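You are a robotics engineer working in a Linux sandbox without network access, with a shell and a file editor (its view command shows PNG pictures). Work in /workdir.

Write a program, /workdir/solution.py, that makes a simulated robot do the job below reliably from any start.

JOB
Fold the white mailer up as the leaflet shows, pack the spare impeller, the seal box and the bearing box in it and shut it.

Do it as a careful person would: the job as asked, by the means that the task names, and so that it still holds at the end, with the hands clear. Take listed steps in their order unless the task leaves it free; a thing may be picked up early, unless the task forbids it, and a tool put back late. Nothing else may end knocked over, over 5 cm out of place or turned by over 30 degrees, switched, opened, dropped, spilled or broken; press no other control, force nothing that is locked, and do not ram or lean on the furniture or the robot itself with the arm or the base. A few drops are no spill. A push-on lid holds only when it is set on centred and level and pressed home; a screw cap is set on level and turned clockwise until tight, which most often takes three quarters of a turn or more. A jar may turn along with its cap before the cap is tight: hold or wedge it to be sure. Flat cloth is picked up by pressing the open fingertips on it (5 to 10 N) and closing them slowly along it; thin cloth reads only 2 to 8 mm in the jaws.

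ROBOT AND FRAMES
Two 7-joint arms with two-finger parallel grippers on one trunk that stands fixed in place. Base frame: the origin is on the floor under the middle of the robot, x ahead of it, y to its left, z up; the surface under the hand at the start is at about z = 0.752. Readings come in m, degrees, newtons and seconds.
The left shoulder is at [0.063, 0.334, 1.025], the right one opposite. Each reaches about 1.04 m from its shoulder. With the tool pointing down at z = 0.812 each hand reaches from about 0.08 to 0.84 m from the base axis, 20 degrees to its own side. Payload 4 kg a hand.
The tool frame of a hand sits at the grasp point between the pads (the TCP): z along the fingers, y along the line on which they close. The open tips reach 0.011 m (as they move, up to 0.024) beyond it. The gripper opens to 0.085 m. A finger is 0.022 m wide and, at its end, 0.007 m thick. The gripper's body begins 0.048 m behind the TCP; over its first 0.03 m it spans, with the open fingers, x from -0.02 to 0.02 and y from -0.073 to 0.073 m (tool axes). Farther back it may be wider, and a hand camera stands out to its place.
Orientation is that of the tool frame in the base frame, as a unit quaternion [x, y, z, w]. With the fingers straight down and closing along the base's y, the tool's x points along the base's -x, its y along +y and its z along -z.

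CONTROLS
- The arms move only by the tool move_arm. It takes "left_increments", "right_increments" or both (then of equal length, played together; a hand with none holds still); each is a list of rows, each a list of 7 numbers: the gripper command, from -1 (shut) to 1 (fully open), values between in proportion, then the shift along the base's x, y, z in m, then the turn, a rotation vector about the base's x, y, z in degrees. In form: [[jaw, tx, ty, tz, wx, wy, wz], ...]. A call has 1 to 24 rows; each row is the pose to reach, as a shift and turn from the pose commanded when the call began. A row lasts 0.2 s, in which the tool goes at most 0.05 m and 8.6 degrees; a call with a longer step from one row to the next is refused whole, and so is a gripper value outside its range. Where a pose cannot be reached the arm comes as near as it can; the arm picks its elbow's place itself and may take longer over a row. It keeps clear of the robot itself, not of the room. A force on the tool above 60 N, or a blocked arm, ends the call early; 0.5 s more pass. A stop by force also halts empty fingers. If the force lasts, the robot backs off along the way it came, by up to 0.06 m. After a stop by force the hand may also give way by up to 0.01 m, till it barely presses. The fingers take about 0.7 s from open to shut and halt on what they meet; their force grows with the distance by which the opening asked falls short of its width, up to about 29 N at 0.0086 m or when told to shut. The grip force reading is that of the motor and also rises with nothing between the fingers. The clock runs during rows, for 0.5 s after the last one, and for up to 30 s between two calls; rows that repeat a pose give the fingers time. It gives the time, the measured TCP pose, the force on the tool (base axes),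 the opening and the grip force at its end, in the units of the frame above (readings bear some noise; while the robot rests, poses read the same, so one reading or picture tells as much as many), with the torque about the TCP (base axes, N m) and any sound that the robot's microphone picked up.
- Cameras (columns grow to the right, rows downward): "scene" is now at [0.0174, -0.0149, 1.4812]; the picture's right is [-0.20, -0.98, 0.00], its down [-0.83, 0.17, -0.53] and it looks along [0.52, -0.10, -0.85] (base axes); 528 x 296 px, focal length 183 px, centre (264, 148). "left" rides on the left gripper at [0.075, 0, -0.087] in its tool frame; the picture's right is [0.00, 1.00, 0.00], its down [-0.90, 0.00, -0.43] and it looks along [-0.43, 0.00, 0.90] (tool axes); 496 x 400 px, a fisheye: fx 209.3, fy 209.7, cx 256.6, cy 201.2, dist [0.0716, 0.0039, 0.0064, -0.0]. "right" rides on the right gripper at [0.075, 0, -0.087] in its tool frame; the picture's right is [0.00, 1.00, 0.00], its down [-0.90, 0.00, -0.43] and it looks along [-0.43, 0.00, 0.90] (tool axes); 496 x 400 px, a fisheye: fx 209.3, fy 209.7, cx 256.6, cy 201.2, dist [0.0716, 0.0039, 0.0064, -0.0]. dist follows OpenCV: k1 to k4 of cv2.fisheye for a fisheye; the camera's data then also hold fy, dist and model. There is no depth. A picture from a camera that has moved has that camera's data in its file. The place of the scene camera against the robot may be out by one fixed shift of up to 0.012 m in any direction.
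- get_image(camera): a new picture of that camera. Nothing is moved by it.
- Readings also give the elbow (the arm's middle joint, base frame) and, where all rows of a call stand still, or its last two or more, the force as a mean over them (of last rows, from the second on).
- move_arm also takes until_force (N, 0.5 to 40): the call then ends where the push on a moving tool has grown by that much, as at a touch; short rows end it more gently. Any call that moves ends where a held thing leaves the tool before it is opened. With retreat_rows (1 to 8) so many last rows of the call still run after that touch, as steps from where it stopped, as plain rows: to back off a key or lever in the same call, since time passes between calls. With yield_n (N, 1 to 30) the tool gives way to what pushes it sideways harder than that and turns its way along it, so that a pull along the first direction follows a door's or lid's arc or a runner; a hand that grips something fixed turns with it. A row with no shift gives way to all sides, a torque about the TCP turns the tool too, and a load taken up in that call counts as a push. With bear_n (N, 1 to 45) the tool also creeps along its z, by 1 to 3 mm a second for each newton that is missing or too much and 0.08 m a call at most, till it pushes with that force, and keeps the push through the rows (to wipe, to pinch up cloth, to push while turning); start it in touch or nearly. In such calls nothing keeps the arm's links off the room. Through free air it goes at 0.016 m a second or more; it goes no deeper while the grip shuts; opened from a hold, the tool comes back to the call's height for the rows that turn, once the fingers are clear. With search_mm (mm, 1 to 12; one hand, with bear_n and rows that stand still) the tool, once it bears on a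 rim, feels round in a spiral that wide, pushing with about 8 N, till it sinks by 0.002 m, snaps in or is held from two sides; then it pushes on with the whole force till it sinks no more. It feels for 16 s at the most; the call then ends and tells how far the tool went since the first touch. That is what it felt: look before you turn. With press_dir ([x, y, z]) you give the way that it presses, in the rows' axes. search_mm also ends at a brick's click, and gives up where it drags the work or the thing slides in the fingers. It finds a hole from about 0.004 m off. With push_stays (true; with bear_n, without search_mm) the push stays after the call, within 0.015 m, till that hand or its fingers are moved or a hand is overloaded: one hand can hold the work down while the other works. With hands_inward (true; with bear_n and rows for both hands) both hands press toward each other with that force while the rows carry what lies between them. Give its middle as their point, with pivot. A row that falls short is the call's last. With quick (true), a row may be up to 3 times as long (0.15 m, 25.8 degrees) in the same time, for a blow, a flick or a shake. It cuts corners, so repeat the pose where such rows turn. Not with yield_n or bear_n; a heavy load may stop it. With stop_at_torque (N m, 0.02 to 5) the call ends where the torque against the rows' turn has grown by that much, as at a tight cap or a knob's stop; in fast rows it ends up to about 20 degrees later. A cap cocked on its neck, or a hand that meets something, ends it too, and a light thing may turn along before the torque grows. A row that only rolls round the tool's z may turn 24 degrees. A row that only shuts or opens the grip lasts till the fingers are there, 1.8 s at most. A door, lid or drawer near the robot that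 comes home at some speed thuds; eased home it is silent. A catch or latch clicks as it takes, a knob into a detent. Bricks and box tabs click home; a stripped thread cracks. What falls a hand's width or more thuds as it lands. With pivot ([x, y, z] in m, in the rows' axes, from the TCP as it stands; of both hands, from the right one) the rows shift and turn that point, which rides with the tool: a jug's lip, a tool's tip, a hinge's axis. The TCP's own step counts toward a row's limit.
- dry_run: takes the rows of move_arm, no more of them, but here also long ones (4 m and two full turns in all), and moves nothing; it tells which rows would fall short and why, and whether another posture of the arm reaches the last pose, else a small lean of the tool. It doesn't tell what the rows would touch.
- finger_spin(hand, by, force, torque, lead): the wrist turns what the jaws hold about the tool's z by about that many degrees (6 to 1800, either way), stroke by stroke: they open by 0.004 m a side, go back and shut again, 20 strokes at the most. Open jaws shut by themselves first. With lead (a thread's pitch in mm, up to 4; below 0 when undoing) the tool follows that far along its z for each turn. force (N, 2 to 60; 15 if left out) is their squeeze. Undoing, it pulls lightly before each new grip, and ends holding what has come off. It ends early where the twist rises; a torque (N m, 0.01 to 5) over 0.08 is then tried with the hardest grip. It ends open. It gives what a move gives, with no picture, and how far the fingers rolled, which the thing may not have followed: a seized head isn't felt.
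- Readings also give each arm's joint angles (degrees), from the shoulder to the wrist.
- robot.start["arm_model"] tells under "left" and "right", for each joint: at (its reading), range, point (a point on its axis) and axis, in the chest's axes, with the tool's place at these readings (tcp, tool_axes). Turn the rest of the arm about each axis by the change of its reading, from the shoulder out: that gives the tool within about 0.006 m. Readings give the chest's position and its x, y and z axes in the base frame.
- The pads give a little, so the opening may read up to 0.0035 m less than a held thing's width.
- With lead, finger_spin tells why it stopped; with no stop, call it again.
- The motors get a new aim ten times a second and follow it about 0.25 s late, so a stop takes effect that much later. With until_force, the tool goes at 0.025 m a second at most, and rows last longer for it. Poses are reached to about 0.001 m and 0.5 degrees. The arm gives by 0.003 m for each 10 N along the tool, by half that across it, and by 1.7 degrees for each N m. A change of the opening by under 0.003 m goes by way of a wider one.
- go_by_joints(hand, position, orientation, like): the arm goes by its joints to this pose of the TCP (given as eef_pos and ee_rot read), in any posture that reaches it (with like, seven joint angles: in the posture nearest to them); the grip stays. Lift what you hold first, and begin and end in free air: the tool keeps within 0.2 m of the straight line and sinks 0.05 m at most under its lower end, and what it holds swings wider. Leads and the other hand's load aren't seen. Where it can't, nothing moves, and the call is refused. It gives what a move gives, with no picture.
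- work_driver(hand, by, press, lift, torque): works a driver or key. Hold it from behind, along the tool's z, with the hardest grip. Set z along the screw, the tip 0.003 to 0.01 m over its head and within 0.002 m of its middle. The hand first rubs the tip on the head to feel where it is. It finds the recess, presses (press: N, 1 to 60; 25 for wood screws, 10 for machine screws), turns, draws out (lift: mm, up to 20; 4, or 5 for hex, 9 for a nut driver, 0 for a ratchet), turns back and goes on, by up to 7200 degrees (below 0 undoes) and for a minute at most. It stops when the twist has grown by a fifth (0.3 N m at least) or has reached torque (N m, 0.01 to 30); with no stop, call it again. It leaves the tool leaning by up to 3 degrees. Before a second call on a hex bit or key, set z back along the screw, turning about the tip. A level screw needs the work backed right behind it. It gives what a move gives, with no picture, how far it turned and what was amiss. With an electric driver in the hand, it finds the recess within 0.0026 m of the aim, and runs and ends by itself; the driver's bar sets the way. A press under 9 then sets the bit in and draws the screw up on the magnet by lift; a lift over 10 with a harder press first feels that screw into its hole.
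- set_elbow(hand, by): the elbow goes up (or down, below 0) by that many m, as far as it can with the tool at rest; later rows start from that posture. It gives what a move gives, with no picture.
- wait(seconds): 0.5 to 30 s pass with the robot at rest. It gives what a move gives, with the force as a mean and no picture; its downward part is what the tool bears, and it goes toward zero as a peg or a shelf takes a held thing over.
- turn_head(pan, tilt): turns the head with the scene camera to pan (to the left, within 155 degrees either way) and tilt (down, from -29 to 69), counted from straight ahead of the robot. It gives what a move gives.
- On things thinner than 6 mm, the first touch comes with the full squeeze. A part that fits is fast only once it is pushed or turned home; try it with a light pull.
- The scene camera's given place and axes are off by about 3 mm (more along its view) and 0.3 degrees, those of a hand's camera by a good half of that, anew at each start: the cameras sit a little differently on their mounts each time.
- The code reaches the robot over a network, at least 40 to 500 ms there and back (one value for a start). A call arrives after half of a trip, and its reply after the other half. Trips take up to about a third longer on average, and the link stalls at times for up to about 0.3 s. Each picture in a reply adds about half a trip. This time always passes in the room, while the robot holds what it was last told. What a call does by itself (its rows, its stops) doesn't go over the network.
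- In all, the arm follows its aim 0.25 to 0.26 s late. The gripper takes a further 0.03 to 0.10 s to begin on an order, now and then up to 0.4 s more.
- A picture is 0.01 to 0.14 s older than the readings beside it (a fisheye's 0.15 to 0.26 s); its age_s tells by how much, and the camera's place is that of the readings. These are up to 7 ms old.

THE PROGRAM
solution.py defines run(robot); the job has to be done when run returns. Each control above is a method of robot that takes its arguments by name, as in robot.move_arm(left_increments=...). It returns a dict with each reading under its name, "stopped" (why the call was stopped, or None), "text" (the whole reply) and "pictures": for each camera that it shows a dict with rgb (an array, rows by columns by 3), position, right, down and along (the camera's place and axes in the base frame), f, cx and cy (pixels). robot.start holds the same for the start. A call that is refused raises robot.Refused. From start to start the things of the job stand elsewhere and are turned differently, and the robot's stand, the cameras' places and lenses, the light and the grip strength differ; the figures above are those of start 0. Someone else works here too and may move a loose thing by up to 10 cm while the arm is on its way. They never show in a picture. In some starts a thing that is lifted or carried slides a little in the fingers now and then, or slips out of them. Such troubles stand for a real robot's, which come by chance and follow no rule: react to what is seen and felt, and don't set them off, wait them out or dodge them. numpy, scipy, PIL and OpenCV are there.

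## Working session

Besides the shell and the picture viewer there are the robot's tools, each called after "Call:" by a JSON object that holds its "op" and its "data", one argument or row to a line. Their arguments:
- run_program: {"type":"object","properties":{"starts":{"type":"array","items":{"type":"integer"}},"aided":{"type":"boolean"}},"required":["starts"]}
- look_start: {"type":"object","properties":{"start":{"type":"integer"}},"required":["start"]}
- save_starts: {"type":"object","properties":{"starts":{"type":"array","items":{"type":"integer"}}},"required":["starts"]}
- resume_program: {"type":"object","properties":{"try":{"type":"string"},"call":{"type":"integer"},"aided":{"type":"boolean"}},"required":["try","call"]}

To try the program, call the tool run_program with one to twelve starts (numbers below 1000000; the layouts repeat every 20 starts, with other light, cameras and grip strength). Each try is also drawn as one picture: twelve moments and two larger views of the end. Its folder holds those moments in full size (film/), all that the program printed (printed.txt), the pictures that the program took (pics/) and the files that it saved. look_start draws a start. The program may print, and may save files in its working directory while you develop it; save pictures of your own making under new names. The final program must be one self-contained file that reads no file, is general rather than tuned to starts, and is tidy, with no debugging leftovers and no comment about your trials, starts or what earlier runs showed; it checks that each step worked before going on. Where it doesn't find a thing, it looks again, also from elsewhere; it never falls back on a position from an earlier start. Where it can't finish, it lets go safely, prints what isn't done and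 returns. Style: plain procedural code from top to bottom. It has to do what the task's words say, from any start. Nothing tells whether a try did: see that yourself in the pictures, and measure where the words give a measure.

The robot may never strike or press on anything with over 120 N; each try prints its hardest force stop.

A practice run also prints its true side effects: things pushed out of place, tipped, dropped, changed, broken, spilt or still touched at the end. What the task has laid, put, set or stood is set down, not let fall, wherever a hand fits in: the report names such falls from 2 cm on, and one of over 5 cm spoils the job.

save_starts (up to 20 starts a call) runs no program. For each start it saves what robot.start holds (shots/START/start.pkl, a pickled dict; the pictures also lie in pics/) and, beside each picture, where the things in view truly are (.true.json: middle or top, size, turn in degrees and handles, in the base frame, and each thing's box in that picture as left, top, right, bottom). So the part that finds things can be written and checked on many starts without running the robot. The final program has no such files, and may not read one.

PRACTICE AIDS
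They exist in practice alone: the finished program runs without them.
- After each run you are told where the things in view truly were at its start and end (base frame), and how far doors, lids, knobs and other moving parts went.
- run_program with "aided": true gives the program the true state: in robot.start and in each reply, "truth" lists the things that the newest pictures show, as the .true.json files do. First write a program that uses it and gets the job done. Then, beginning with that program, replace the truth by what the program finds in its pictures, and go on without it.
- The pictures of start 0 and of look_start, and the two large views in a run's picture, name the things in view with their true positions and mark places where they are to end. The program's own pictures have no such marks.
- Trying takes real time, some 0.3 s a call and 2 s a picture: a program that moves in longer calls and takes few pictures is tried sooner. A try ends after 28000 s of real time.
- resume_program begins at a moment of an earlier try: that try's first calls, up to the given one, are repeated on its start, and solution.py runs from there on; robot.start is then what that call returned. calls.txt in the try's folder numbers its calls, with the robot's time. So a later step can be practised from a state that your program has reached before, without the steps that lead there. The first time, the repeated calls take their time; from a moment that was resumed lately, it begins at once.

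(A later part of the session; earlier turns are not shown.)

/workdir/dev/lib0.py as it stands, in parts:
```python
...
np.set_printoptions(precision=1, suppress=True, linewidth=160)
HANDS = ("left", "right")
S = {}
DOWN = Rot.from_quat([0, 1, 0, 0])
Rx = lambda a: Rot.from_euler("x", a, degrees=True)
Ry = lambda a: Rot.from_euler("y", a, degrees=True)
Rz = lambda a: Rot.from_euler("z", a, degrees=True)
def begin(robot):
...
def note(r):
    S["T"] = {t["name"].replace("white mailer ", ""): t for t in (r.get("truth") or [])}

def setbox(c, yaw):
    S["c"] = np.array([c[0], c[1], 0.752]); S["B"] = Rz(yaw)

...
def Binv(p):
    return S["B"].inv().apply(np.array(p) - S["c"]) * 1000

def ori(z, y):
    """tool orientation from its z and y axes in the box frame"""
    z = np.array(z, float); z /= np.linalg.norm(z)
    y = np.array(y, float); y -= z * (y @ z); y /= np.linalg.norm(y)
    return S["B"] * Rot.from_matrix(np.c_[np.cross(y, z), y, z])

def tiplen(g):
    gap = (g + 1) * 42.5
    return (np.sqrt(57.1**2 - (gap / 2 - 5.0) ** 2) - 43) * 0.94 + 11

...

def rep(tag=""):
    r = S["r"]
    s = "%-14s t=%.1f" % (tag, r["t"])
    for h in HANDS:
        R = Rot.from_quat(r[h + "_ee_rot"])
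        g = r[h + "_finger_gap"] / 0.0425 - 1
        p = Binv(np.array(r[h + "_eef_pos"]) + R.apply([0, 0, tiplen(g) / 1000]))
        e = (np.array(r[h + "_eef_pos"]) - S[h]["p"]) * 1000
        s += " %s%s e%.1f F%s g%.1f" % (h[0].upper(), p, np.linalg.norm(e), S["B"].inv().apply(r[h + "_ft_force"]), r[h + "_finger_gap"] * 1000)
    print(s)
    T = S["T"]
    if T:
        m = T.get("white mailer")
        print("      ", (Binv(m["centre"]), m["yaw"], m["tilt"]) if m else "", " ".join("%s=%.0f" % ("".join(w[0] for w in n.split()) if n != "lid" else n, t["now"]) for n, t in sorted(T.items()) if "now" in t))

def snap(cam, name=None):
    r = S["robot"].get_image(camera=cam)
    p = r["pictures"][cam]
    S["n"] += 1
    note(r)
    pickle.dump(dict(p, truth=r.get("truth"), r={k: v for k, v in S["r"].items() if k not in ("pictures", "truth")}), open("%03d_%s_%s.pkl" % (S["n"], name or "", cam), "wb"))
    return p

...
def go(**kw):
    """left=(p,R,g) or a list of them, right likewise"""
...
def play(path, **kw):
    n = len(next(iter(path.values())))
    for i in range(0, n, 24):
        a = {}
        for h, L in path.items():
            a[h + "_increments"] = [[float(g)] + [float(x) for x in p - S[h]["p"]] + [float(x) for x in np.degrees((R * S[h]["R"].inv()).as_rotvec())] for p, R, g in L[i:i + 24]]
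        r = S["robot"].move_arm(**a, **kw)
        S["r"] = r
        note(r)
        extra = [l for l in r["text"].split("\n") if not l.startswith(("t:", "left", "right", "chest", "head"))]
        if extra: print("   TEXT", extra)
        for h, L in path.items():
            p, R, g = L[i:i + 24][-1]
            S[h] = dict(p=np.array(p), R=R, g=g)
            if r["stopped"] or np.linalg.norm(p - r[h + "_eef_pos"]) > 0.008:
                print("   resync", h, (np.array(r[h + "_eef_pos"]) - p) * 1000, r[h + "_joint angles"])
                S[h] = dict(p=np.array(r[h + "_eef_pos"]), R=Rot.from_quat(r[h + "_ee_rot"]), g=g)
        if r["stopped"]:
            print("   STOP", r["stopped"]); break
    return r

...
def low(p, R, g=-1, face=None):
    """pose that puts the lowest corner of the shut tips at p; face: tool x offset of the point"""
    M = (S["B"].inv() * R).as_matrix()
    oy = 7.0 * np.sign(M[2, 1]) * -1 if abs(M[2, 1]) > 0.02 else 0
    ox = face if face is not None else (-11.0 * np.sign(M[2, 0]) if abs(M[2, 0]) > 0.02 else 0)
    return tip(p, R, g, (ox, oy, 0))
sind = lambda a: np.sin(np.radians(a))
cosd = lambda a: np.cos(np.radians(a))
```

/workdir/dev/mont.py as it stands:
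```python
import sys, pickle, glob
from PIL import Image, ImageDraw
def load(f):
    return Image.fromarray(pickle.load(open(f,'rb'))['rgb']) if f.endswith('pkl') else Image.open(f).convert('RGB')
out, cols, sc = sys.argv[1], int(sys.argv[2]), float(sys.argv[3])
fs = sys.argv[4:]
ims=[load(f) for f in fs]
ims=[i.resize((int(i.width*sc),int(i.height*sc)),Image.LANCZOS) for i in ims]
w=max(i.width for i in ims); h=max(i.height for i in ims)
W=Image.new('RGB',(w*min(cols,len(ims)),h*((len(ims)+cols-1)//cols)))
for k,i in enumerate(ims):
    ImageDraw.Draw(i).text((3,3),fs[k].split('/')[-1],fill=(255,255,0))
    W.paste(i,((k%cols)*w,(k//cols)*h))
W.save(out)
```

```bash
cd /workdir; d=$(ls -d runs/* | tail -1); cat $d/printed.txt;  python3 dev/mont.py /tmp/m.png 3 1.1 $d/*.pkl
```

```text
above          t=2.4 L[ -45.2 -143.6   65. ] e2.6 F[-0.5 -0.1  0.6] g0.0 R[49.9 36.5 61.9] e2.4 F[-0.2 -0.6  0.4] g0.0
       (array([0., 0., 1.]), -97.0, 0) bw=-0 fw=-0 lfe=-0 low=-0 lid=-0 rbe=0 rfe=-0 riw=0 rlw=0 row=-0 rwt=0
near           t=4.1 L[ -44.4 -143.5   10.8] e2.0 F[0.3 0.5 0.9] g0.0 R[48.5 34.9 10.6] e1.0 F[-0.4 -0.   0.1] g0.0
       (array([0., 0., 1.]), -97.0, 0) bw=-0 fw=-0 lfe=-0 low=-0 lid=-0 rbe=0 rfe=-0 riw=0 rlw=0 row=-0 rwt=0
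press 3        t=5.5 L[ -44.3 -143.3   11.1] e2.3 F[-1.  -0.4 -0.5] g0.0 R[48.9 34.7  5.3] e1.3 F[ 0.4 -1.4  0. ] g0.0
       (array([0., 0., 1.]), -97.0, 0) bw=-0 fw=-0 lfe=-0 low=-0 lid=-0 rbe=0 rfe=-0 riw=0 rlw=0 row=-0 rwt=0
press 1        t=7.0 L[ -44.3 -143.3   11.1] e2.3 F[ 0.   0.6 -0.9] g0.0 R[49.2 35.2  4.9] e0.5 F[0.4 1.4 2. ] g0.0
       (array([0., 0., 1.]), -97.0, 0) bw=0 fw=-0 lfe=-0 low=0 lid=-0 rbe=0 rfe=0 riw=-0 rlw=0 row=0 rwt=-0
press -1       t=8.4 L[ -44.3 -143.3   11.1] e2.3 F[ 0.9  0.9 -0.1] g0.0 R[48.9 35.3  4.2] e1.7 F[ 1.5 -0.   6.5] g0.0
       (array([0., 0., 1.]), -97.0, 0) bw=0 fw=-0 lfe=-0 low=0 lid=-0 rbe=0 rfe=0 riw=-0 rlw=0 row=0 rwt=-0
left 2.0       t=9.8 L[ -43.7 -143.     6.4] e1.5 F[ 0.2 -0.2  0.3] g0.0 R[48.9 35.3  4.2] e1.7 F[ 0.4 -0.5  6.9] g0.0
       (array([0., 0., 1.]), -97.0, 0) bw=0 fw=-0 lfe=-0 low=0 lid=-0 rbe=0 rfe=0 riw=-0 rlw=0 row=0 rwt=-0
left 1.0       t=11.2 L[ -43.5 -142.9    4.2] e0.3 F[ 0.5 -0.2 -0.3] g0.0 R[48.9 35.3  4.2] e1.7 F[ 1.2 -0.1  6.2] g0.0
       (array([0., 0., 1.]), -97.0, 0) bw=0 fw=-0 lfe=-0 low=0 lid=-0 rbe=0 rfe=0 riw=-0 rlw=0 row=0 rwt=-0
left 0.0       t=12.6 L[ -43.5 -143.1    3.2] e0.3 F[-0.3 -0.4 -0.5] g0.0 R[48.9 35.3  4.2] e1.7 F[ 1.1 -1.   6.1] g0.0
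       (array([0., 0., 1.]), -97.0, 0) bw=0 fw=-0 lfe=-0 low=0 lid=-0 rbe=0 rfe=0 riw=-0 rlw=0 row=0 rwt=-0
left -1.0      t=14.0 L[ -43.5 -142.8    2. ] e0.2 F[-0.3 -0.4  0.5] g0.0 R[48.8 35.3  4.2] e1.7 F[ 1.  -0.1  6.1] g0.0
       (array([0., 0., 1.]), -97.0, 0) bw=0 fw=-0 lfe=-0 low=0 lid=-0 rbe=0 rfe=0 riw=-0 rlw=0 row=0 rwt=-0
left 0.3       t=15.5 L[ -43.6 -142.9    3. ] e0.3 F[-0.5  0.6  0.7] g0.0 R[48.8 35.3  4.2] e1.7 F[ 0.9 -0.4  6.1] g0.0
       (array([0., 0., 1.]), -97.0, 0) bw=0 fw=-0 lfe=-0 low=0 lid=-0 rbe=0 rfe=0 riw=-0 rlw=0 row=0 rwt=-0
left v -128.0  t=16.9 L[ -43.9 -138.8    2.8] e0.6 F[-0.4 -0.1  0.9] g0.0 R[48.8 35.3  4.2] e1.7 F[ 1.6 -0.3  5.9] g0.0
       (array([0., 0., 1.]), -97.0, 0) bw=0 fw=-0 lfe=-0 low=0 lid=-0 rbe=0 rfe=0 riw=-0 rlw=0 row=0 rwt=-0
left v -127.0  t=18.3 L[ -43.9 -138.8    2.9] e0.9 F[-0.3 -0.6 -1. ] g0.0 R[48.8 35.3  4.2] e1.7 F[1.7 0.2 5.7] g0.0
       (array([0., 0., 1.]), -97.0, 0) bw=0 fw=-0 lfe=-0 low=0 lid=-0 rbe=0 rfe=0 riw=-0 rlw=0 row=0 rwt=-0
left v -126.0  t=19.7 L[ -43.9 -137.7    3.1] e0.7 F[-0.5 -1.7 -0.1] g0.0 R[48.8 35.3  4.2] e1.7 F[ 1.6 -0.   7.2] g0.0
       (array([0., 0., 1.]), -97.0, 0) bw=0 fw=-0 lfe=-0 low=0 lid=-0 rbe=0 rfe=0 riw=-0 rlw=0 row=0 rwt=-0
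left v -125.0  t=21.1 L[ -43.9 -137.6    3.1] e1.6 F[-1.  -4.2  0.6] g0.0 R[48.8 35.3  4.2] e1.7 F[1.2 0.6 5.9] g0.0
       (array([0., 0., 1.]), -97.0, 0) bw=0 fw=-0 lfe=-0 low=0 lid=-0 rbe=0 rfe=0 riw=-0 rlw=0 row=0 rwt=-0
left v -124.5  t=22.5 L[ -44.1 -137.5    3.1] e2.0 F[-0.6 -3.2  0.9] g0.0 R[48.8 35.4  4.2] e1.7 F[ 0.6 -0.7  6. ] g0.0
       (array([0., 0., 1.]), -97.0, 0) bw=0 fw=-0 lfe=-0 low=0 lid=-0 rbe=0 rfe=0 riw=-0 rlw=0 row=0 rwt=-0
th 4           t=24.5 L[ -44.3 -136.3    5.8] e1.6 F[-1.1 -3.   0. ] g0.0 R[48.8 35.6  4.2] e1.8 F[0.8 0.2 7.1] g0.0
       (array([0., 0., 2.]), -97.0, 0) bw=0 fw=2 lfe=-0 low=-0 lid=-0 rbe=0 rfe=0 riw=-0 rlw=0 row=0 rwt=-0
th 8           t=26.5 L[ -44.  -135.7   11.3] e1.2 F[-0.7 -3.2 -1.1] g0.0 R[48.7 35.7  4.3] e1.9 F[0.9 1.1 6.6] g0.0
       (array([-0.1,  1. ,  2. ]), -97.0, 1) bw=1 fw=4 lfe=-0 low=0 lid=-0 rbe=0 rfe=0 riw=-0 rlw=0 row=0 rwt=-0
th 15          t=28.5 L[ -43.1 -133.7   20.9] e0.6 F[ 0.1  0.  -0.1] g0.0 R[48.7 35.7  4.2] e1.8 F[ 1.6 -0.4  6.9] g0.0
       (array([-0.1,  1. ,  1. ]), -97.0, 0) bw=0 fw=1 lfe=-0 low=0 lid=-0 rbe=0 rfe=0 riw=-0 rlw=0 row=0 rwt=-0
th 25          t=30.5 L[ -43.3 -129.6   33. ] e0.6 F[-0.3 -0.1  0.3] g0.0 R[48.7 35.7  4.2] e1.8 F[ 0.5 -0.6  7.3] g0.0
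       (array([-0.1,  1. ,  1. ]), -97.0, 0) bw=0 fw=1 lfe=-0 low=0 lid=-0 rbe=0 rfe=0 riw=-0 rlw=0 row=0 rwt=-0
th 40          t=32.5 L[ -44.1 -119.4   47.8] e0.7 F[ 0.2  0.1 -0.5] g0.0 R[48.7 35.7  4.2] e1.8 F[2.  0.4 7.6] g0.0
       (array([-0.1,  1. ,  1. ]), -97.0, 0) bw=0 fw=1 lfe=-0 low=0 lid=-0 rbe=0 rfe=0 riw=-0 rlw=0 row=0 rwt=-0
th 60          t=34.5 L[ -43.3 -100.    58.7] e0.5 F[0.  0.7 0.3] g0.0 R[48.7 35.7  4.2] e1.8 F[0.8 0.7 5.6] g0.0
       (array([-0.1,  1. ,  1. ]), -97.0, 0) bw=0 fw=1 lfe=-0 low=0 lid=-0 rbe=0 rfe=0 riw=-0 rlw=0 row=0 rwt=-0
th 75          t=36.5 L[-43.9 -81.8  61.5] e1.3 F[-0.1 -0.5  0.2] g0.0 R[48.7 35.7  4.2] e1.8 F[0.5 0.4 5.7] g0.0
       (array([-0.1,  1. ,  1. ]), -97.0, 0) bw=0 fw=1 lfe=-0 low=0 lid=-0 rbe=0 rfe=0 riw=-0 rlw=0 row=0 rwt=-0
th 90          t=38.5 L[-43.1 -63.   61.5] e0.6 F[ 0.2 -0.2  0.9] g0.0 R[48.7 35.7  4.2] e1.8 F[1.  0.6 6.6] g0.0
       (array([-0.1,  1. ,  1. ]), -97.0, 0) bw=0 fw=1 lfe=-0 low=0 lid=-0 rbe=0 rfe=0 riw=-0 rlw=0 row=0 rwt=-0
released       t=41.0 L[ -44.6 -131.1   63.2] e1.0 F[-0.  -0.7  0.6] g0.0 R[48.6 35.7  4.2] e1.8 F[0.4 1.1 6.1] g0.0
       (array([-0.1,  1. ,  1. ]), -97.0, 0) bw=0 fw=1 lfe=-0 low=0 lid=-0 rbe=0 rfe=0 riw=-0 rlw=0 row=0 rwt=-0
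waited         t=52.0 L[ -44.5 -130.9   63.2] e0.9 F[ 0.2 -0.4 -0.4] g0.0 R[48.6 35.7  4.2] e1.8 F[0.3 0.3 5.4] g0.0
       (array([-0.1,  1. ,  1. ]), -97.0, 0) bw=0 fw=1 lfe=-0 low=0 lid=-0 rbe=0 rfe=0 riw=-0 rlw=0 row=0 rwt=-0
th 105         t=54.2 L[-44.4 -48.3  60.5] e1.0 F[ 0.2  0.9 -1. ] g0.0 R[48.6 35.7  4.2] e1.8 F[0.5 0.2 6.1] g0.0
       (array([-0.1,  1. ,  1. ]), -97.0, 0) bw=0 fw=1 lfe=-0 low=0 lwt=-0 lid=-0 rbe=0 rfe=0 rlw=0 row=0 rwt=-0
released       t=56.0 L[ -43.4 -131.3   63. ] e0.4 F[-0.4 -0.4 -0.2] g0.0 R[48.6 35.7  4.2] e1.8 F[0.8 0.1 6.8] g0.0
       (array([-0.1,  1. ,  1. ]), -97.0, 0) bw=0 fw=1 lfe=-0 low=0 lid=-0 rbe=0 rfe=0 riw=-0 rlw=0 row=0 rwt=-0
th 120         t=58.8 L[-43.3 -33.8  54.3] e0.6 F[0.4 0.1 0.6] g0.0 R[48.6 35.7  4.2] e1.8 F[0.3 0.2 6.5] g0.0
       (array([-0.1,  1. ,  1. ]), -97.0, 0) bw=0 fw=1 lfe=-0 low=0 lwt=-0 lid=-0 rbe=0 rfe=0 rlw=0 row=0 rwt=-0
released       t=60.6 L[ -43.9 -131.    63. ] e0.3 F[-0.1 -0.2 -1. ] g0.0 R[48.6 35.7  4.2] e1.8 F[-0.   0.1  6.3] g0.0
       (array([-0.1,  1. ,  1. ]), -97.0, 0) bw=0 fw=1 lfe=-0 low=0 lid=-0 rbe=0 rfe=0 riw=-0 rlw=0 row=0 rwt=-0
th 135         t=64.0 L[-42.8 -21.5  45.9] e1.0 F[-0.   0.2 -0.7] g0.0 R[48.6 35.7  4.2] e1.8 F[0.3 0.8 5.9] g0.0
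       (array([-0.1,  1. ,  1. ]), -97.0, 0) bw=0 fw=1 lbe=0 lfe=-0 low=0 lwt=-0 rbe=0 rfe=0 rlw=0 row=0 rwt=-0
released       t=65.8 L[ -44.4 -131.2   61. ] e2.1 F[ 0.3 -0.5 -0.3] g0.0 R[48.6 35.7  4.2] e1.8 F[ 0.5 -0.2  5.4] g0.0
       (array([-0.1,  1. ,  1. ]), -97.0, 0) bw=0 fw=1 lfe=-0 low=0 lid=-0 rbe=0 rfe=0 riw=-0 rlw=0 row=0 rwt=-0
waited         t=96.6 L[ -44.4 -131.1   60.9] e2.2 F[0.4 0.2 0.7] g0.0 R[48.5 35.6  4.2] e1.8 F[-0.1  0.2  5.6] g0.0
       (array([-0.1,  1. ,  1. ]), -97.0, 0) bw=0 fw=1 lfe=-0 low=0 lid=-0 rbe=0 rfe=-0 riw=-0 rlw=0 row=0 rwt=-0
```

```bash
cd /workdir/dev && python3 - <<'EOF'
s=open('lib0.py').read()
s=s.replace('HANDS = ("left", "right")','''HANDS = ("left", "right")
def print(*a):
    with open("log.txt", "a") as f: f.write(" ".join(str(x) for x in a) + "\\n")
def fm(v, k=1): return "(" + ",".join("%.*f" % (k, x) for x in v) + ")"''')
a=s.index('def rep('); b=s.index('def snap(')
s=s[:a]+'''def rep(tag="", show=HANDS):
    r = S["r"]
    s = "%-9s" % tag
    for h in show:
        R = Rot.from_quat(r[h + "_ee_rot"])
        g = r[h + "_finger_gap"] / 0.0425 - 1
        p = Binv(np.array(r[h + "_eef_pos"]) + R.apply([0, 0, tiplen(g) / 1000]))
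        s += " %s%sF%s" % (h[0].upper(), fm(p), fm(S["B"].inv().apply(r[h + "_ft_force"])))
        if g > -0.99: s += "g%.1f" % (r[h + "_finger_gap"] * 1000)
    T = S["T"]
    if T:
        m = T.get("white mailer")
        s += " | " + ("%s y%.0f t%.0f " % (fm(Binv(m["centre"]), 0), m["yaw"], m["tilt"]) if m else "") + " ".join("%s=%.0f" % ("".join(w[0] for w in n.split()) if n != "lid" else n, t["now"]) for n, t in sorted(T.items()) if abs(t.get("now", 0)) > 0.6)
    print(s)

'''+s[b:]
open('lib0.py','w').write(s)
EOF
cat > e3.py <<'EOF'
def run(robot):
    begin(robot)
    setbox([.416,-.087], -96.6)
    RR = ori([-sind(30),0,-cosd(30)], [-1,0,0])
    RL = ori([sind(25),0,-cosd(25)], [-1,0,0])
    go(right=low([55,25,60],RR), left=low([-60,-130,60],RL,face=-11))
    snap("scene")
    go(right=low([55,25,8],RR), left=low([-60,-129,6],RL,face=-11)); rep("near")
    go(right=low([55,25,-7],RR), v=0.005); rep("press")
    for z in (-1,-3,-0.5):
        go(left=low([-60,-129,z],RL,face=-11), hold=2); rep("left %.1f"%z)
    go(left=low([-60,-123.5,-0.5],RL,face=-11), v=0.002); rep("left v")
    def at(th, pre=2.5):
        m = 2.5 + max(0, th-30)*0.25
        if th <= 90:
            return low([-60, -51.4-74.6*cosd(th)-1.5*sind(th)+pre, max(-0.5,1+74.6*sind(th)-m)], RL, face=-11)
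        return low([-60, -51.4-58*cosd(th)-1.5*sind(th), 1.5+58*sind(th)], RL, face=-11)
    th0 = 0
    for th in (8,15,25,40,60,75,90):
        go(left=[at(t) for t in np.linspace(th0,th,4)[1:]], hold=2); rep("th %d"%th); th0=th
    snap("right")
    go(left=low([-60,-130,50],RL,face=-11), hold=2); rep("released")
    S["r"]=robot.wait(seconds=5); note(S["r"]); rep("waited")
    for th in (105,120,135):
        go(left=[at(t) for t in np.arange(90,th+1,5)], hold=2); rep("th %d"%th)
        go(left=[at(90),low([-60,-130,50],RL,face=-11)], hold=2); rep("released")
    S["r"]=robot.wait(seconds=20); note(S["r"]); rep("waited")
    snap("scene"); snap("right")
EOF
cat lib0.py e3.py > ../solution.py; cat > show.sh <<'EOF'
#!/bin/bash
# show.sh [cols scale]: log of the newest run and a montage of its pictures
cd /workdir; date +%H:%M; d=$(ls -d runs/* | tail -1); echo $d; cat $d/log.txt; tail -5 $d/printed.txt; ls $d/*.pkl >/dev/null 2>&1 && python3 dev/mont.py /tmp/m.png ${1:-3} ${2:-1} $d/*.pkl
EOF
chmod +x show.sh
```

```text
(no output)
```

Call:
{"op": "run_program", "data": {
  "starts": [0],
  "aided": true
}}

```text
start 0: the program ran to its end; ended at 67 s after 27 calls; force stops 0; side effects: kit mailer is still touched; picture: runs/005_start0/film.png
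truly, at the start (base frame, m): white mailer middle [0.416, -0.087, 0.753], turned -97.0 degrees; spare impeller middle [0.565, 0.207, 0.76], turned -132.0 degrees; white mailer inside top [0.42, -0.088, 0.755], turned -97.0 degrees; seal box middle [0.512, -0.355, 0.76], turned 89.0 degrees; bearing box middle [0.373, -0.45, 0.76], turned 63.0 degrees; white mailer left front ear middle [0.342, 0.035, 0.753], turned to -0.0 degrees (shut 90.0, open 0.0); white mailer left outer wall middle [0.431, 0.043, 0.753], turned to -0.0 degrees (shut 90.0, open 0.0); white mailer left wall top middle [0.435, 0.084, 0.753], turned to 0.0 degrees (shut 90.0, open 0.0); white mailer left inner wall middle [0.44, 0.123, 0.753], turned to 0.0 degrees (shut 90.0, open 0.0); white mailer front wall middle [0.328, -0.077, 0.753], turned to -0.0 degrees (shut 90.0, open 0.0); white mailer right inner wall middle [0.392, -0.297, 0.753], turned to 0.0 degrees (shut 90.0, open 0.0); white mailer left back ear middle [0.516, 0.015, 0.753], turned to 0.0 degrees (shut 90.0, open 0.0); white mailer right wall top middle [0.396, -0.258, 0.753], turned to 0.0 degrees (shut 90.0, open 0.0); white mailer right outer wall middle [0.401, -0.217, 0.753], turned to -0.0 degrees (shut 90.0, open 0.0); white mailer right back ear middle [0.49, -0.209, 0.753], turned to 0.0 degrees (shut 90.0, open 0.0); white mailer back wall middle [0.504, -0.097, 0.753], turned to -0.0 degrees (shut 90.0, open 0.0)
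truly, at the end (base frame, m): white mailer middle [0.416, -0.087, 0.753], turned -97.0 degrees; spare impeller middle [0.565, 0.207, 0.76], turned -132.0 degrees; white mailer inside top [0.42, -0.087, 0.755], turned -97.0 degrees; seal box middle [0.512, -0.355, 0.76], turned 89.0 degrees; bearing box middle [0.373, -0.45, 0.76], turned 63.0 degrees; white mailer right outer wall middle [0.401, -0.217, 0.754], turned to 0.0 degrees (shut 90.0, open 0.0); white mailer right back ear middle [0.49, -0.209, 0.754], turned to 0.0 degrees (shut 90.0, open 0.0); white mailer back wall middle [0.505, -0.097, 0.753], turned to 0.0 degrees (shut 90.0, open 0.0); white mailer left front ear middle [0.342, 0.035, 0.754], turned to -0.0 degrees (shut 90.0, open 0.0); white mailer front wall middle [0.328, -0.076, 0.754], turned to 0.1 degrees (shut 90.0, open 0.0); white mailer right wall top middle [0.396, -0.257, 0.754], turned to -0.0 degrees (shut 90.0, open 0.0); white mailer right front ear middle [0.316, -0.189, 0.754], turned to 0.0 degrees (shut 90.0, open 0.0); white mailer right inner wall middle [0.392, -0.297, 0.754], turned to -0.0 degrees (shut 90.0, open 0.0); white mailer right lid wing middle [0.578, -0.216, 0.753], turned to 0.0 degrees (shut 90.0, open 0.0); white mailer lid middle [0.591, -0.107, 0.754], turned to -0.0 degrees (shut 90.0, open 0.0); white mailer left outer wall middle [0.431, 0.043, 0.754], turned to 0.0 degrees (shut 90.0, open 0.0)
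truly, parts that move: white mailer left front ear turns from 90 (shut) to 0 (open) degrees: -0 at the start, -0 to -0 on the way, -0 at the end; white mailer left outer wall turns from 90 (shut) to 0 (open) degrees: -0 at the start, -0 to -0 on the way, 0 at the end; white mailer left wall top turns from 90 (shut) to 0 (open) degrees: 0 at the start, 0 to 0 on the way, -0 at the end; white mailer left inner wall turns from 90 (shut) to 0 (open) degrees: 0 at the start, 0 to 0 on the way, 0 at the end; white mailer front wall turns from 90 (shut) to 0 (open) degrees: -0 at the start, -0 to 5.5 on the way, 0.1 at the end; white mailer right inner wall turns from 90 (shut) to 0 (open) degrees: 0 at the start, 0 to 0 on the way, -0 at the end; white mailer left back ear turns from 90 (shut) to 0 (open) degrees: 0 at the start, 0 to 0 on the way, 0 at the end; white mailer right wall top turns from 90 (shut) to 0 (open) degrees: 0 at the start, 0 to 0 on the way, -0 at the end
```

```bash
/workdir/dev/show.sh 2 1
```

```text
16:35
runs/005_start0
near      L(-53.9,-140.2,10.7)F(0.3,0.3,0.8) R(49.0,25.3,10.8)F(0.6,0.5,-0.2) | (0,0,1) y-97 t0 
press     L(-54.1,-140.5,11.0)F(0.2,1.0,0.7) R(49.0,24.9,3.4)F(5.0,-2.6,19.7) | (0,0,1) y-97 t0 
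left -1.0 L(-54.4,-140.0,3.0)F(0.4,-1.0,-0.4) R(49.0,24.9,3.4)F(4.0,-1.5,20.5) | (0,0,1) y-97 t0 
left -3.0 L(-54.2,-140.1,1.4)F(-0.8,0.1,3.6) R(49.0,25.0,3.4)F(4.0,-0.9,19.2) | (0,0,1) y-97 t0 
left -0.5 L(-53.0,-140.3,2.8)F(0.2,-0.1,0.5) R(49.0,25.0,3.4)F(4.2,-2.0,19.9) | (0,0,1) y-97 t0 
left v    L(-53.8,-137.5,1.7)F(0.4,-3.2,1.7) R(49.0,25.0,3.4)F(3.5,-2.8,20.0) | (0,0,1) y-97 t0 
th 8      L(-54.1,-136.9,10.2)F(1.0,-2.6,-1.3) R(48.9,25.0,3.4)F(3.8,-1.8,19.7) | (0,0,1) y-97 t0 fw=6
th 15     L(-53.3,-131.8,20.3)F(-0.2,-0.0,0.2) R(48.9,25.1,3.4)F(3.3,-2.3,20.1) | (0,0,1) y-97 t0 
th 25     L(-53.3,-128.0,32.7)F(-0.4,-0.4,-0.3) R(48.9,25.1,3.4)F(4.6,-2.1,19.9) | (0,0,1) y-97 t0 
th 40     L(-54.1,-118.1,46.0)F(0.1,-1.0,-0.6) R(48.9,25.1,3.4)F(4.6,-2.5,20.2) | (0,0,1) y-97 t0 
th 60     L(-53.4,-99.3,57.9)F(0.4,-0.8,0.8) R(48.9,25.1,3.4)F(3.1,-2.6,19.7) | (0,0,1) y-97 t0 
th 75     L(-53.7,-81.1,62.2)F(0.1,0.1,1.0) R(48.8,25.1,3.4)F(4.0,-1.6,19.2) | (0,0,1) y-97 t0 
th 90     L(-53.8,-61.7,61.1)F(-0.5,-0.7,-0.4) R(48.8,25.1,3.4)F(3.7,-0.8,19.3) | (0,0,1) y-97 t0 
released  L(-52.7,-141.1,52.9)F(0.3,-0.1,0.1) R(48.7,25.1,3.4)F(3.2,-1.8,20.7) | (0,0,1) y-97 t0 
waited    L(-52.8,-141.1,53.0)F(-0.3,0.5,0.4) R(48.6,25.2,3.4)F(3.6,-1.9,19.5) | (0,0,1) y-97 t0 
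th 105    L(-52.9,-48.0,60.1)F(0.7,-0.8,0.6) R(48.6,25.2,3.4)F(3.1,-2.0,19.8) | (0,0,1) y-97 t0 
released  L(-55.9,-141.0,51.3)F(0.1,0.2,-0.7) R(48.6,25.2,3.4)F(2.8,-1.8,19.5) | (0,0,1) y-97 t0 
th 120    L(-53.3,-35.2,54.6)F(0.2,0.6,0.0) R(48.6,25.2,3.4)F(3.5,-1.3,20.3) | (0,0,1) y-97 t0 
released  L(-53.6,-142.6,53.0)F(-0.7,0.4,-0.1) R(48.5,25.1,3.4)F(3.1,-2.4,19.5) | (0,0,1) y-97 t0 
th 135    L(-53.9,-22.8,45.8)F(0.9,-0.2,-0.4) R(48.5,25.2,3.4)F(3.5,-2.3,18.5) | (0,0,1) y-97 t0 
released  L(-54.0,-141.0,51.2)F(-0.2,0.8,-0.1) R(48.5,25.2,3.4)F(3.2,-1.2,19.4) | (0,0,1) y-97 t0 
waited    L(-54.0,-140.8,51.2)F(-0.8,-0.3,-0.5) R(48.5,25.2,3.2)F(2.9,-1.0,19.4) | (0,0,1) y-97 t0 
```

```bash
cd /workdir/dev && python3 - <<'EOF'
s=open('lib0.py').read()
s=s.replace('''if r["stopped"] or np.linalg''','''if kw.get("bear_n") and not r["stopped"]:
                S[h]["p"] = np.array(r[h + "_eef_pos"])
            elif r["stopped"] or np.linalg''')
s+='''
def wait(s, tag="wait"):
    S["r"] = S["robot"].wait(seconds=s); note(S["r"]); rep(tag)
def rel(h, d, n=1, g=None):
    d = S["B"].apply(np.array(d, float)) / 1000
    return [(S[h]["p"] + d * k / n, S[h]["R"], S[h]["g"] if g is None else g) for k in range(1, n + 1)]
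def dirw(d):
    d = S["B"].apply(np.array(d, float)); return [float(x) for x in d / np.linalg.norm(d)]
'''
open('lib0.py','w').write(s)
EOF
cat > e3.py <<'EOF'
def run(robot):
    begin(robot)
    setbox([.416,-.087], -96.6)
    RR = ori([-sind(30),0,-cosd(30)], [-1,0,0])
    RL = ori([sind(25),0,-cosd(25)], [-1,0,0])
    go(right=low([55,25,60],RR), left=low([-60,-130,60],RL,face=-11))
    snap("scene")
    go(right=low([55,25,8],RR), left=low([-60,-129,6],RL,face=-11)); rep("near")
    go(right=low([55,25,-10],RR), v=0.005); rep("press")
    go(left=low([-60,-128,-1],RL,face=-11), hold=2); rep("left")
    r=play({"left":rel("left",[0,0,0],5)}, bear_n=12, press_dir=dirw([0,1,0])); rep("bear"); print(r["text"])
    wait(1)
    for k in range(5):
        play({"left":rel("left",[0,0,5],5)}, bear_n=12, press_dir=dirw([0,1,0])); rep("lift")
        wait(1)
    def at(th, pre=1):
        m = 2.5 + max(0, th-30)*0.25
        if th <= 90:
            return low([-60, -51.4-74.6*cosd(th)-1.5*sind(th)+pre, max(-0.5,1+74.6*sind(th)-m)], RL, face=-11)
        return low([-60, -51.4-58*cosd(th)-1.5*sind(th), 1.5+58*sind(th)], RL, face=-11)
    snap("right")
    if S["T"]["front wall"]["now"]<15: return
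    th0 = S["T"]["front wall"]["now"]
    for th in (60,75,90):
        go(left=[at(t) for t in np.linspace(th0,th,4)[1:]]); wait(1,"th %d"%th); th0=th
    snap("right")
    go(left=low([-60,-130,50],RL,face=-11), hold=2); rep("released")
    wait(5)
    for th in (105,120,135):
        go(left=[at(t) for t in np.arange(90,th+1,5)]); wait(1,"th %d"%th)
        go(left=[at(90),low([-60,-130,50],RL,face=-11)], hold=2); rep("released")
    wait(20)
    snap("scene"); snap("right")
EOF
cat lib0.py e3.py > ../solution.py
```

```text
(no output)
```

Call:
{"op": "run_program", "data": {
  "starts": [0],
  "aided": true
}}

```text
start 0: the program ran to its end; ended at 30 s after 18 calls; force stops 0; side effects: kit mailer is still touched; picture: runs/006_start0/film.png
truly, at the start (base frame, m): white mailer middle [0.416, -0.087, 0.753], turned -97.0 degrees; spare impeller middle [0.565, 0.207, 0.76], turned -132.0 degrees; white mailer inside top [0.42, -0.088, 0.755], turned -97.0 degrees; seal box middle [0.512, -0.355, 0.76], turned 89.0 degrees; bearing box middle [0.373, -0.45, 0.76], turned 63.0 degrees; white mailer left front ear middle [0.342, 0.035, 0.753], turned to -0.0 degrees (shut 90.0, open 0.0); white mailer left outer wall middle [0.431, 0.043, 0.753], turned to -0.0 degrees (shut 90.0, open 0.0); white mailer left wall top middle [0.435, 0.084, 0.753], turned to 0.0 degrees (shut 90.0, open 0.0); white mailer left inner wall middle [0.44, 0.123, 0.753], turned to 0.0 degrees (shut 90.0, open 0.0); white mailer front wall middle [0.328, -0.077, 0.753], turned to -0.0 degrees (shut 90.0, open 0.0); white mailer right inner wall middle [0.392, -0.297, 0.753], turned to 0.0 degrees (shut 90.0, open 0.0); white mailer left back ear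 middle [0.516, 0.015, 0.753], turned to 0.0 degrees (shut 90.0, open 0.0); white mailer right wall top middle [0.396, -0.258, 0.753], turned to 0.0 degrees (shut 90.0, open 0.0); white mailer right outer wall middle [0.401, -0.217, 0.753], turned to -0.0 degrees (shut 90.0, open 0.0); white mailer right back ear middle [0.49, -0.209, 0.753], turned to 0.0 degrees (shut 90.0, open 0.0); white mailer back wall middle [0.504, -0.097, 0.753], turned to -0.0 degrees (shut 90.0, open 0.0)
truly, at the end (base frame, m): white mailer middle [0.419, -0.086, 0.753], turned -98.0 degrees; spare impeller middle [0.565, 0.207, 0.76], turned -132.0 degrees; white mailer inside top [0.423, -0.087, 0.755], turned -98.0 degrees; seal box middle [0.512, -0.355, 0.76], turned 89.0 degrees; bearing box middle [0.373, -0.45, 0.76], turned 63.0 degrees; white mailer left front ear middle [0.348, 0.037, 0.754], turned to 0.2 degrees (shut 90.0, open 0.0); white mailer right outer wall middle [0.401, -0.216, 0.754], turned to 0.0 degrees (shut 90.0, open 0.0); white mailer right back ear middle [0.49, -0.21, 0.754], turned to 0.0 degrees (shut 90.0, open 0.0); white mailer front wall middle [0.331, -0.074, 0.754], turned to 0.2 degrees (shut 90.0, open 0.0); white mailer back wall middle [0.507, -0.099, 0.753], turned to 0.0 degrees (shut 90.0, open 0.0); white mailer left outer wall middle [0.437, 0.043, 0.754], turned to 0.2 degrees (shut 90.0, open 0.0); white mailer right wall top middle [0.395, -0.257, 0.754], turned to -0.0 degrees (shut 90.0, open 0.0); white mailer right front ear middle [0.317, -0.186, 0.754], turned to 0.0 degrees (shut 90.0, open 0.0); white mailer left wall top middle [0.443, 0.084, 0.754], turned to -0.0 degrees (shut 90.0, open 0.0); white mailer right inner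 wall middle [0.39, -0.296, 0.754], turned to -0.0 degrees (shut 90.0, open 0.0); white mailer right lid wing middle [0.577, -0.219, 0.753], turned to 0.0 degrees (shut 90.0, open 0.0)
truly, parts that move: white mailer left front ear turns from 90 (shut) to 0 (open) degrees: -0 at the start, -0 to 0.2 on the way, 0.2 at the end; white mailer left outer wall turns from 90 (shut) to 0 (open) degrees: -0 at the start, -0 to 0.2 on the way, 0.2 at the end; white mailer left wall top turns from 90 (shut) to 0 (open) degrees: 0 at the start, 0 to 0 on the way, -0 at the end; white mailer left inner wall turns from 90 (shut) to 0 (open) degrees: 0 at the start, 0 to 0 on the way, 0 at the end; white mailer front wall turns from 90 (shut) to 0 (open) degrees: -0 at the start, -0 to 5.9 on the way, 0.2 at the end; white mailer right inner wall turns from 90 (shut) to 0 (open) degrees: 0 at the start, 0 to 0 on the way, -0 at the end; white mailer left back ear turns from 90 (shut) to 0 (open) degrees: 0 at the start, 0 to 0 on the way, 0 at the end; white mailer right wall top turns from 90 (shut) to 0 (open) degrees: 0 at the start, 0 to 0 on the way, -0 at the end
```

```bash
/workdir/dev/show.sh 3 1
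```

```text
16:37
runs/006_start0
near      L(-54.4,-139.7,10.6)F(0.2,0.5,0.6) R(49.1,26.1,10.5)F(0.6,0.4,-0.1) | (0,0,1) y-97 t0 
   resync right [ 0.6 -1.   9.7] [142.1, -59.1, 121.1, 125.4, 63.9, 19.4, 111.2]
press     L(-54.7,-140.1,10.9)F(-0.1,0.7,-0.9) R(49.8,25.7,3.2)F(5.6,-3.4,27.9) | (0,0,1) y-97 t0 
left      L(-54.6,-139.3,3.5)F(-0.8,-0.3,-0.3) R(49.7,25.7,3.2)F(4.7,-2.6,26.2) | (0,0,1) y-97 t0 
bear      L(-54.9,-136.5,3.8)F(0.4,-10.9,2.4) R(49.6,26.0,3.2)F(5.3,-2.2,26.1) | (0,0,1) y-97 t0 
t: 9.4
left_eef_pos: [0.2883, -0.0067, 0.7776]
left_ee_rot: [0.059, 0.974, -0.216, -0.021]
left_ft_force: [-10.9, 0.9, 2.4]
left_mean force: [-7.99, 0.79, 2.29]
left_wrist_torque: [-0.02, 0.27, -0.06]
left_finger_gap: 0.0
left_gripper_force: 23.1
left_joint angles: [15.9, 42.0, -32.7, 128.9, -17.2, 0.9, 165.1]
left_elbow: [0.3293, 0.2608, 1.3413]
right_eef_pos: [0.4346, -0.1513, 0.776]
right_ee_rot: [0.055, 0.964, 0.261, 0.017]
right_ft_force: [-2.8, -5.0, 26.1]
right_mean force: [-3.16, -5.16, 26.94]
right_wrist_torque: [0.15, 0.08, -0.03]
right_finger_gap: 0.0
right_gripper_force: 21.1
right_joint angles: [142.2, -59.1, 121.1, 125.4, 63.9, 19.3, 111.1]
right_elbow: [0.3503, -0.5383, 1.2478]
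left joints allow a turn about the tool's z of: [200.0, -360.0]
chest position: [-0.0006, -0.0, 1.0249]
chest axes: [[1.0, 0.0, 0.0007], [0.0, 1.0, 0.0], [-0.0007, 0.0, 1.0]]
head pan, tilt: [-11.5, 58.3]
wait      L(-55.2,-136.1,3.7)F(0.3,-10.5,2.9) R(49.6,26.1,3.2)F(4.5,-3.2,26.6) | (-0,1,1) y-97 t0 
lift      L(-56.9,-133.9,6.3)F(-3.0,-10.2,-0.6) R(49.2,26.8,3.0)F(4.7,-0.7,25.8) | (-0,2,1) y-98 t0 fw=2
wait      L(-57.2,-133.5,6.2)F(-4.2,-10.0,-0.1) R(49.1,27.0,3.0)F(4.3,-0.7,26.7) | (-0,2,1) y-98 t0 fw=2
lift      L(-57.2,-132.4,11.2)F(-4.5,-10.6,0.4) R(49.1,27.2,3.0)F(3.9,-0.3,26.1) | (-1,3,1) y-98 t0 fw=6
wait      L(-57.5,-131.9,11.4)F(-5.2,-11.1,-0.8) R(49.0,27.2,3.0)F(4.5,0.2,25.8) | (-1,3,1) y-98 t0 fw=6
lift      L(-55.0,-108.0,18.4)F(0.3,0.1,0.0) R(49.0,27.4,3.4)F(4.3,-0.9,27.0) | (-1,3,1) y-98 t0 
wait      L(-54.4,-108.2,18.4)F(0.4,0.1,0.5) R(49.0,27.4,3.4)F(4.0,-0.9,27.0) | (-1,3,1) y-98 t0 
lift      L(-54.8,-82.3,23.5)F(0.1,0.1,-0.2) R(49.0,27.4,3.4)F(4.7,-0.3,25.8) | (-1,3,1) y-98 t0 
wait      L(-54.9,-82.7,23.5)F(-0.9,0.4,0.1) R(49.0,27.4,3.4)F(3.5,-0.4,26.4) | (-1,3,1) y-98 t0 
lift      L(-54.5,-57.8,28.4)F(-0.6,-0.3,-0.1) R(48.9,27.4,3.4)F(4.1,-0.8,26.4) | (-1,3,1) y-98 t0 
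wait      L(-54.3,-57.3,28.5)F(-0.0,0.2,-0.3) R(48.9,27.5,3.4)F(5.1,-0.4,26.3) | (-1,3,1) y-98 t0 
```

```bash
cd /workdir/dev && sed -i 's/> 0.008:/> 0.016:/' lib0.py && cat > e3.py <<'EOF'
def run(robot):
    begin(robot)
    setbox([.416,-.087], -96.6)
    RR = ori([-sind(35),0,-cosd(35)], [-1,0,0])
    RL = ori([0,0,-1], [-1,0,0])
    U=-35
    go(right=low([10,30,60],RR), left=low([U,-130,60],RL,face=-11))
    snap("scene")
    go(right=low([10,30,8],RR), left=low([U,-129,6],RL,face=-11)); rep("near")
    go(right=low([10,30,-10],RR), v=0.005); rep("press")
    go(left=low([U,-128,-2],RL,face=-11), hold=2); rep("left")
    r=play({"left":rel("left",[0,0,0],5)}, bear_n=8, press_dir=dirw([0,1,0])); rep("bear")
    for k in range(6):
        play({"left":rel("left",[0,0,5],4)}, bear_n=8, press_dir=dirw([0,1,0])); rep("lift")
        print(S["B"].inv().apply(robot.wait(seconds=1)["left_ft_force"]))
        if k and S["T"]["front wall"]["now"]<2: return
    def at(th, pre=1):
        m = 2.5 + max(0, th-30)*0.25
        if th <= 90:
            return low([U, -51.4-74.6*cosd(th)-1.5*sind(th)+pre, max(-0.5,1+74.6*sind(th)-m)], RL, face=-11)
        return low([U, -51.4-58*cosd(th)-1.5*sind(th), 1.5+58*sind(th)], RL, face=-11)
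    snap("right")
    th0 = S["T"]["front wall"]["now"]
    for th in (60,75,90):
        go(left=[at(t) for t in np.linspace(th0,th,4)[1:]]); wait(1,"th %d"%th); th0=th
    snap("right")
    go(left=low([U,-130,50],RL,face=-11), hold=2); rep("released")
    wait(5)
    snap("scene"); snap("right")
EOF
cat lib0.py e3.py > ../solution.py
```

```text
(no output)
```

Call:
{"op": "run_program", "data": {
  "starts": [0],
  "aided": true
}}

```text
start 0: the program ran to its end; ended at 48 s after 30 calls; force stops 0; side effects: kit mailer is still touched; picture: runs/007_start0/film.png
truly, at the start (base frame, m): white mailer middle [0.416, -0.087, 0.753], turned -97.0 degrees; spare impeller middle [0.565, 0.207, 0.76], turned -132.0 degrees; white mailer inside top [0.42, -0.088, 0.755], turned -97.0 degrees; seal box middle [0.512, -0.355, 0.76], turned 89.0 degrees; bearing box middle [0.373, -0.45, 0.76], turned 63.0 degrees; white mailer left front ear middle [0.342, 0.035, 0.753], turned to -0.0 degrees (shut 90.0, open 0.0); white mailer left outer wall middle [0.431, 0.043, 0.753], turned to -0.0 degrees (shut 90.0, open 0.0); white mailer left wall top middle [0.435, 0.084, 0.753], turned to 0.0 degrees (shut 90.0, open 0.0); white mailer left inner wall middle [0.44, 0.123, 0.753], turned to 0.0 degrees (shut 90.0, open 0.0); white mailer front wall middle [0.328, -0.077, 0.753], turned to -0.0 degrees (shut 90.0, open 0.0); white mailer right inner wall middle [0.392, -0.297, 0.753], turned to 0.0 degrees (shut 90.0, open 0.0); white mailer left back ear middle [0.516, 0.015, 0.753], turned to 0.0 degrees (shut 90.0, open 0.0); white mailer right wall top middle [0.396, -0.258, 0.753], turned to 0.0 degrees (shut 90.0, open 0.0); white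 mailer right outer wall middle [0.401, -0.217, 0.753], turned to -0.0 degrees (shut 90.0, open 0.0); white mailer right back ear middle [0.49, -0.209, 0.753], turned to 0.0 degrees (shut 90.0, open 0.0); white mailer back wall middle [0.504, -0.097, 0.753], turned to -0.0 degrees (shut 90.0, open 0.0)
truly, at the end (base frame, m): white mailer middle [0.417, -0.087, 0.753], turned -97.0 degrees; spare impeller middle [0.565, 0.207, 0.76], turned -132.0 degrees; white mailer inside top [0.421, -0.087, 0.755], turned -97.0 degrees; seal box middle [0.512, -0.355, 0.76], turned 89.0 degrees; bearing box middle [0.373, -0.45, 0.76], turned 63.0 degrees; white mailer back wall middle [0.505, -0.097, 0.753], turned to 0.0 degrees (shut 90.0, open 0.0); white mailer front wall middle [0.329, -0.076, 0.755], turned to 2.3 degrees (shut 90.0, open 0.0); white mailer right back ear middle [0.49, -0.209, 0.754], turned to 0.0 degrees (shut 90.0, open 0.0); white mailer left front ear middle [0.343, 0.036, 0.755], turned to -0.0 degrees (shut 90.0, open 0.0); white mailer right outer wall middle [0.401, -0.217, 0.754], turned to 0.0 degrees (shut 90.0, open 0.0); white mailer left back ear middle [0.517, 0.015, 0.754], turned to 0.0 degrees (shut 90.0, open 0.0); white mailer lid middle [0.592, -0.108, 0.754], turned to -0.0 degrees (shut 90.0, open 0.0); white mailer right front ear middle [0.316, -0.188, 0.755], turned to 0.0 degrees (shut 90.0, open 0.0); white mailer left outer wall middle [0.432, 0.043, 0.753], turned to 0.0 degrees (shut 90.0, open 0.0); white mailer right wall top middle [0.396, -0.257, 0.754], turned to -0.0 degrees (shut 90.0, open 0.0); white mailer right lid wing middle [0.578, -0.216, 0.754], turned to 0.0 degrees (shut 90.0, open 0.0)
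truly, parts that move: white mailer left front ear turns from 90 (shut) to 0 (open) degrees: -0 at the start, -0 to -0 on the way, -0 at the end; white mailer left outer wall turns from 90 (shut) to 0 (open) degrees: -0 at the start, -0 to -0 on the way, 0 at the end; white mailer left wall top turns from 90 (shut) to 0 (open) degrees: 0 at the start, 0 to 0 on the way, -0 at the end; white mailer left inner wall turns from 90 (shut) to 0 (open) degrees: 0 at the start, 0 to 0 on the way, 0 at the end; white mailer front wall turns from 90 (shut) to 0 (open) degrees: -0 at the start, -0 to 15.8 on the way, 2.3 at the end; white mailer right inner wall turns from 90 (shut) to 0 (open) degrees: 0 at the start, 0 to 0 on the way, 0 at the end; white mailer left back ear turns from 90 (shut) to 0 (open) degrees: 0 at the start, 0 to 0 on the way, 0 at the end; white mailer right wall top turns from 90 (shut) to 0 (open) degrees: 0 at the start, 0 to 0 on the way, -0 at the end
```

```bash
/workdir/dev/show.sh 3 1
```

```text
16:39
runs/007_start0
near      L(-36.7,-140.4,7.1)F(-0.8,-0.9,-0.4) R(4.5,29.1,11.6)F(0.7,0.3,-0.2) | (0,0,1) y-97 t0 
press     L(-36.6,-140.1,7.8)F(-1.0,-0.4,-0.5) R(3.9,30.4,4.0)F(3.5,-2.8,23.7) | (0,0,1) y-97 t0 
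left      L(-36.2,-139.3,-0.2)F(0.0,0.6,-0.8) R(3.9,30.4,4.0)F(3.6,-2.0,23.0) | (0,0,1) y-97 t0 
bear      L(-35.8,-137.7,-0.0)F(-0.2,-8.6,4.2) R(3.9,30.4,4.1)F(2.9,-1.4,23.8) | (0,0,1) y-97 t0 
lift      L(-36.0,-137.4,3.3)F(1.0,-8.8,0.4) R(3.9,30.5,4.1)F(3.4,-1.7,23.2) | (0,0,1) y-97 t0 fw=2
[ 0.3 -7.8 -1.3]
lift      L(-36.2,-137.0,7.5)F(0.5,-8.3,-1.3) R(3.8,30.6,4.1)F(3.0,-2.5,25.8) | (0,0,1) y-97 t0 fw=6
[ 0.5 -7.7 -0.5]
lift      L(-36.3,-136.0,12.6)F(-0.7,-7.1,-0.8) R(3.7,30.8,4.1)F(3.2,-0.4,25.7) | (0,0,1) y-97 t0 fw=10
[-0.8 -6.6 -1.4]
lift      L(-36.5,-135.0,17.1)F(-0.1,-7.4,-0.8) R(3.6,30.9,4.1)F(3.4,-1.2,25.8) | (0,0,1) y-97 t0 fw=13
[ 0.3 -8.  -1.5]
lift      L(-36.8,-133.5,22.4)F(-0.7,-7.1,-1.5) R(3.7,31.1,3.9)F(3.1,-0.2,25.5) | (0,0,1) y-97 t0 fw=16
[ 0.4 -7.  -0.9]
lift      L(-36.4,-126.7,29.8)F(-0.0,0.3,-0.6) R(3.6,31.2,3.9)F(1.9,-0.6,26.7) | (-0,1,1) y-97 t0 fw=2
[-0.4 -0.4 -0.3]
th 60     L(-35.8,-100.3,54.8)F(0.9,0.0,-0.7) R(3.6,31.2,3.9)F(2.4,-0.3,26.4) | (-0,1,1) y-97 t0 fw=2
th 75     L(-34.3,-81.8,58.5)F(0.6,-0.2,0.6) R(3.6,31.2,3.9)F(2.5,-0.8,25.9) | (-0,1,1) y-97 t0 fw=2
th 90     L(-35.3,-63.1,56.6)F(-0.9,-0.8,1.3) R(3.5,31.2,3.9)F(3.0,-0.3,25.7) | (-0,1,1) y-97 t0 fw=2
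released  L(-34.5,-140.4,47.6)F(0.1,0.4,0.6) R(3.5,31.2,3.9)F(3.4,-1.5,25.4) | (-0,1,1) y-97 t0 fw=2
wait      L(-34.6,-140.4,47.5)F(0.9,-0.1,-0.2) R(3.5,31.3,3.9)F(1.9,-0.9,25.4) | (-0,1,1) y-97 t0 fw=2
```

```bash
cd /workdir/dev && cat > e3.py <<'EOF'
def run(robot):
    begin(robot)
    setbox([.416,-.087], -96.6)
    RR = ori([-sind(40),0,-cosd(40)], [-1,0,0])
    RL = ori([0,0,-1], [-1,0,0])
    U=-35
    go(right=low([25,35,60],RR), left=low([U,-130,60],RL,face=-11))
    snap("scene")
    go(right=low([25,35,8],RR), left=low([U,-129,6],RL,face=-11)); rep("near")
    go(right=low([25,35,-10],RR), v=0.005); rep("press")
    go(left=low([U,-128,-2.5],RL,face=-11), hold=2); rep("left")
    r=play({"left":rel("left",[0,0,0],4)}, bear_n=8, press_dir=dirw([0,1,0])); rep("bear")
    p,R,g=S["left"]["p"],S["left"]["R"],-1
    play({"left":[(p+S["B"].apply([0,74.6*(1-cosd(t)),74.6*sind(t)])/1000,R,g) for t in (4,9,15,21,27,33,39,45)]}, bear_n=8, press_dir=dirw([0,1,0])); rep("lift")
    go(left=rel("left",[0,-40,10])); rep("off")
    RL = ori([sind(25),sind(20),-cosd(25)], [-1,0,0])
    U=-60
    def at(th, r=58):
        return low([U, -51.4-r*cosd(th)-1.5*sind(th), 1.5+r*sind(th)], RL, face=-11)
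    th0=S["T"]["front wall"]["now"]
    if th0<10: return
    go(left=[low([U,-150,40],RL,face=-11),low([U,-140,12],RL,face=-11)]); rep("under")
    go(left=[low([U,-110,16],RL,face=-11)]+[at(t) for t in (30,45,60)]); wait(1)
    go(left=[at(t) for t in (75,90)]); wait(1)
    go(left=[at(t) for t in (75,60,45)]); wait(1,"rel")
    RL = ori([sind(25),0,-cosd(25)], [-1,0,0])
    for th in (105,120,135):
        go(left=[at(t) for t in np.arange(45,th+1,15)]); wait(1,"th %d"%th)
        if th==120: snap("right"); snap("scene")
        go(left=[at(t) for t in (90,75,60)], hold=2); rep("released")
        wait(5)
    wait(25)
    snap("scene"); snap("right")
EOF
cat lib0.py e3.py > ../solution.py
```

```text
(no output)
```

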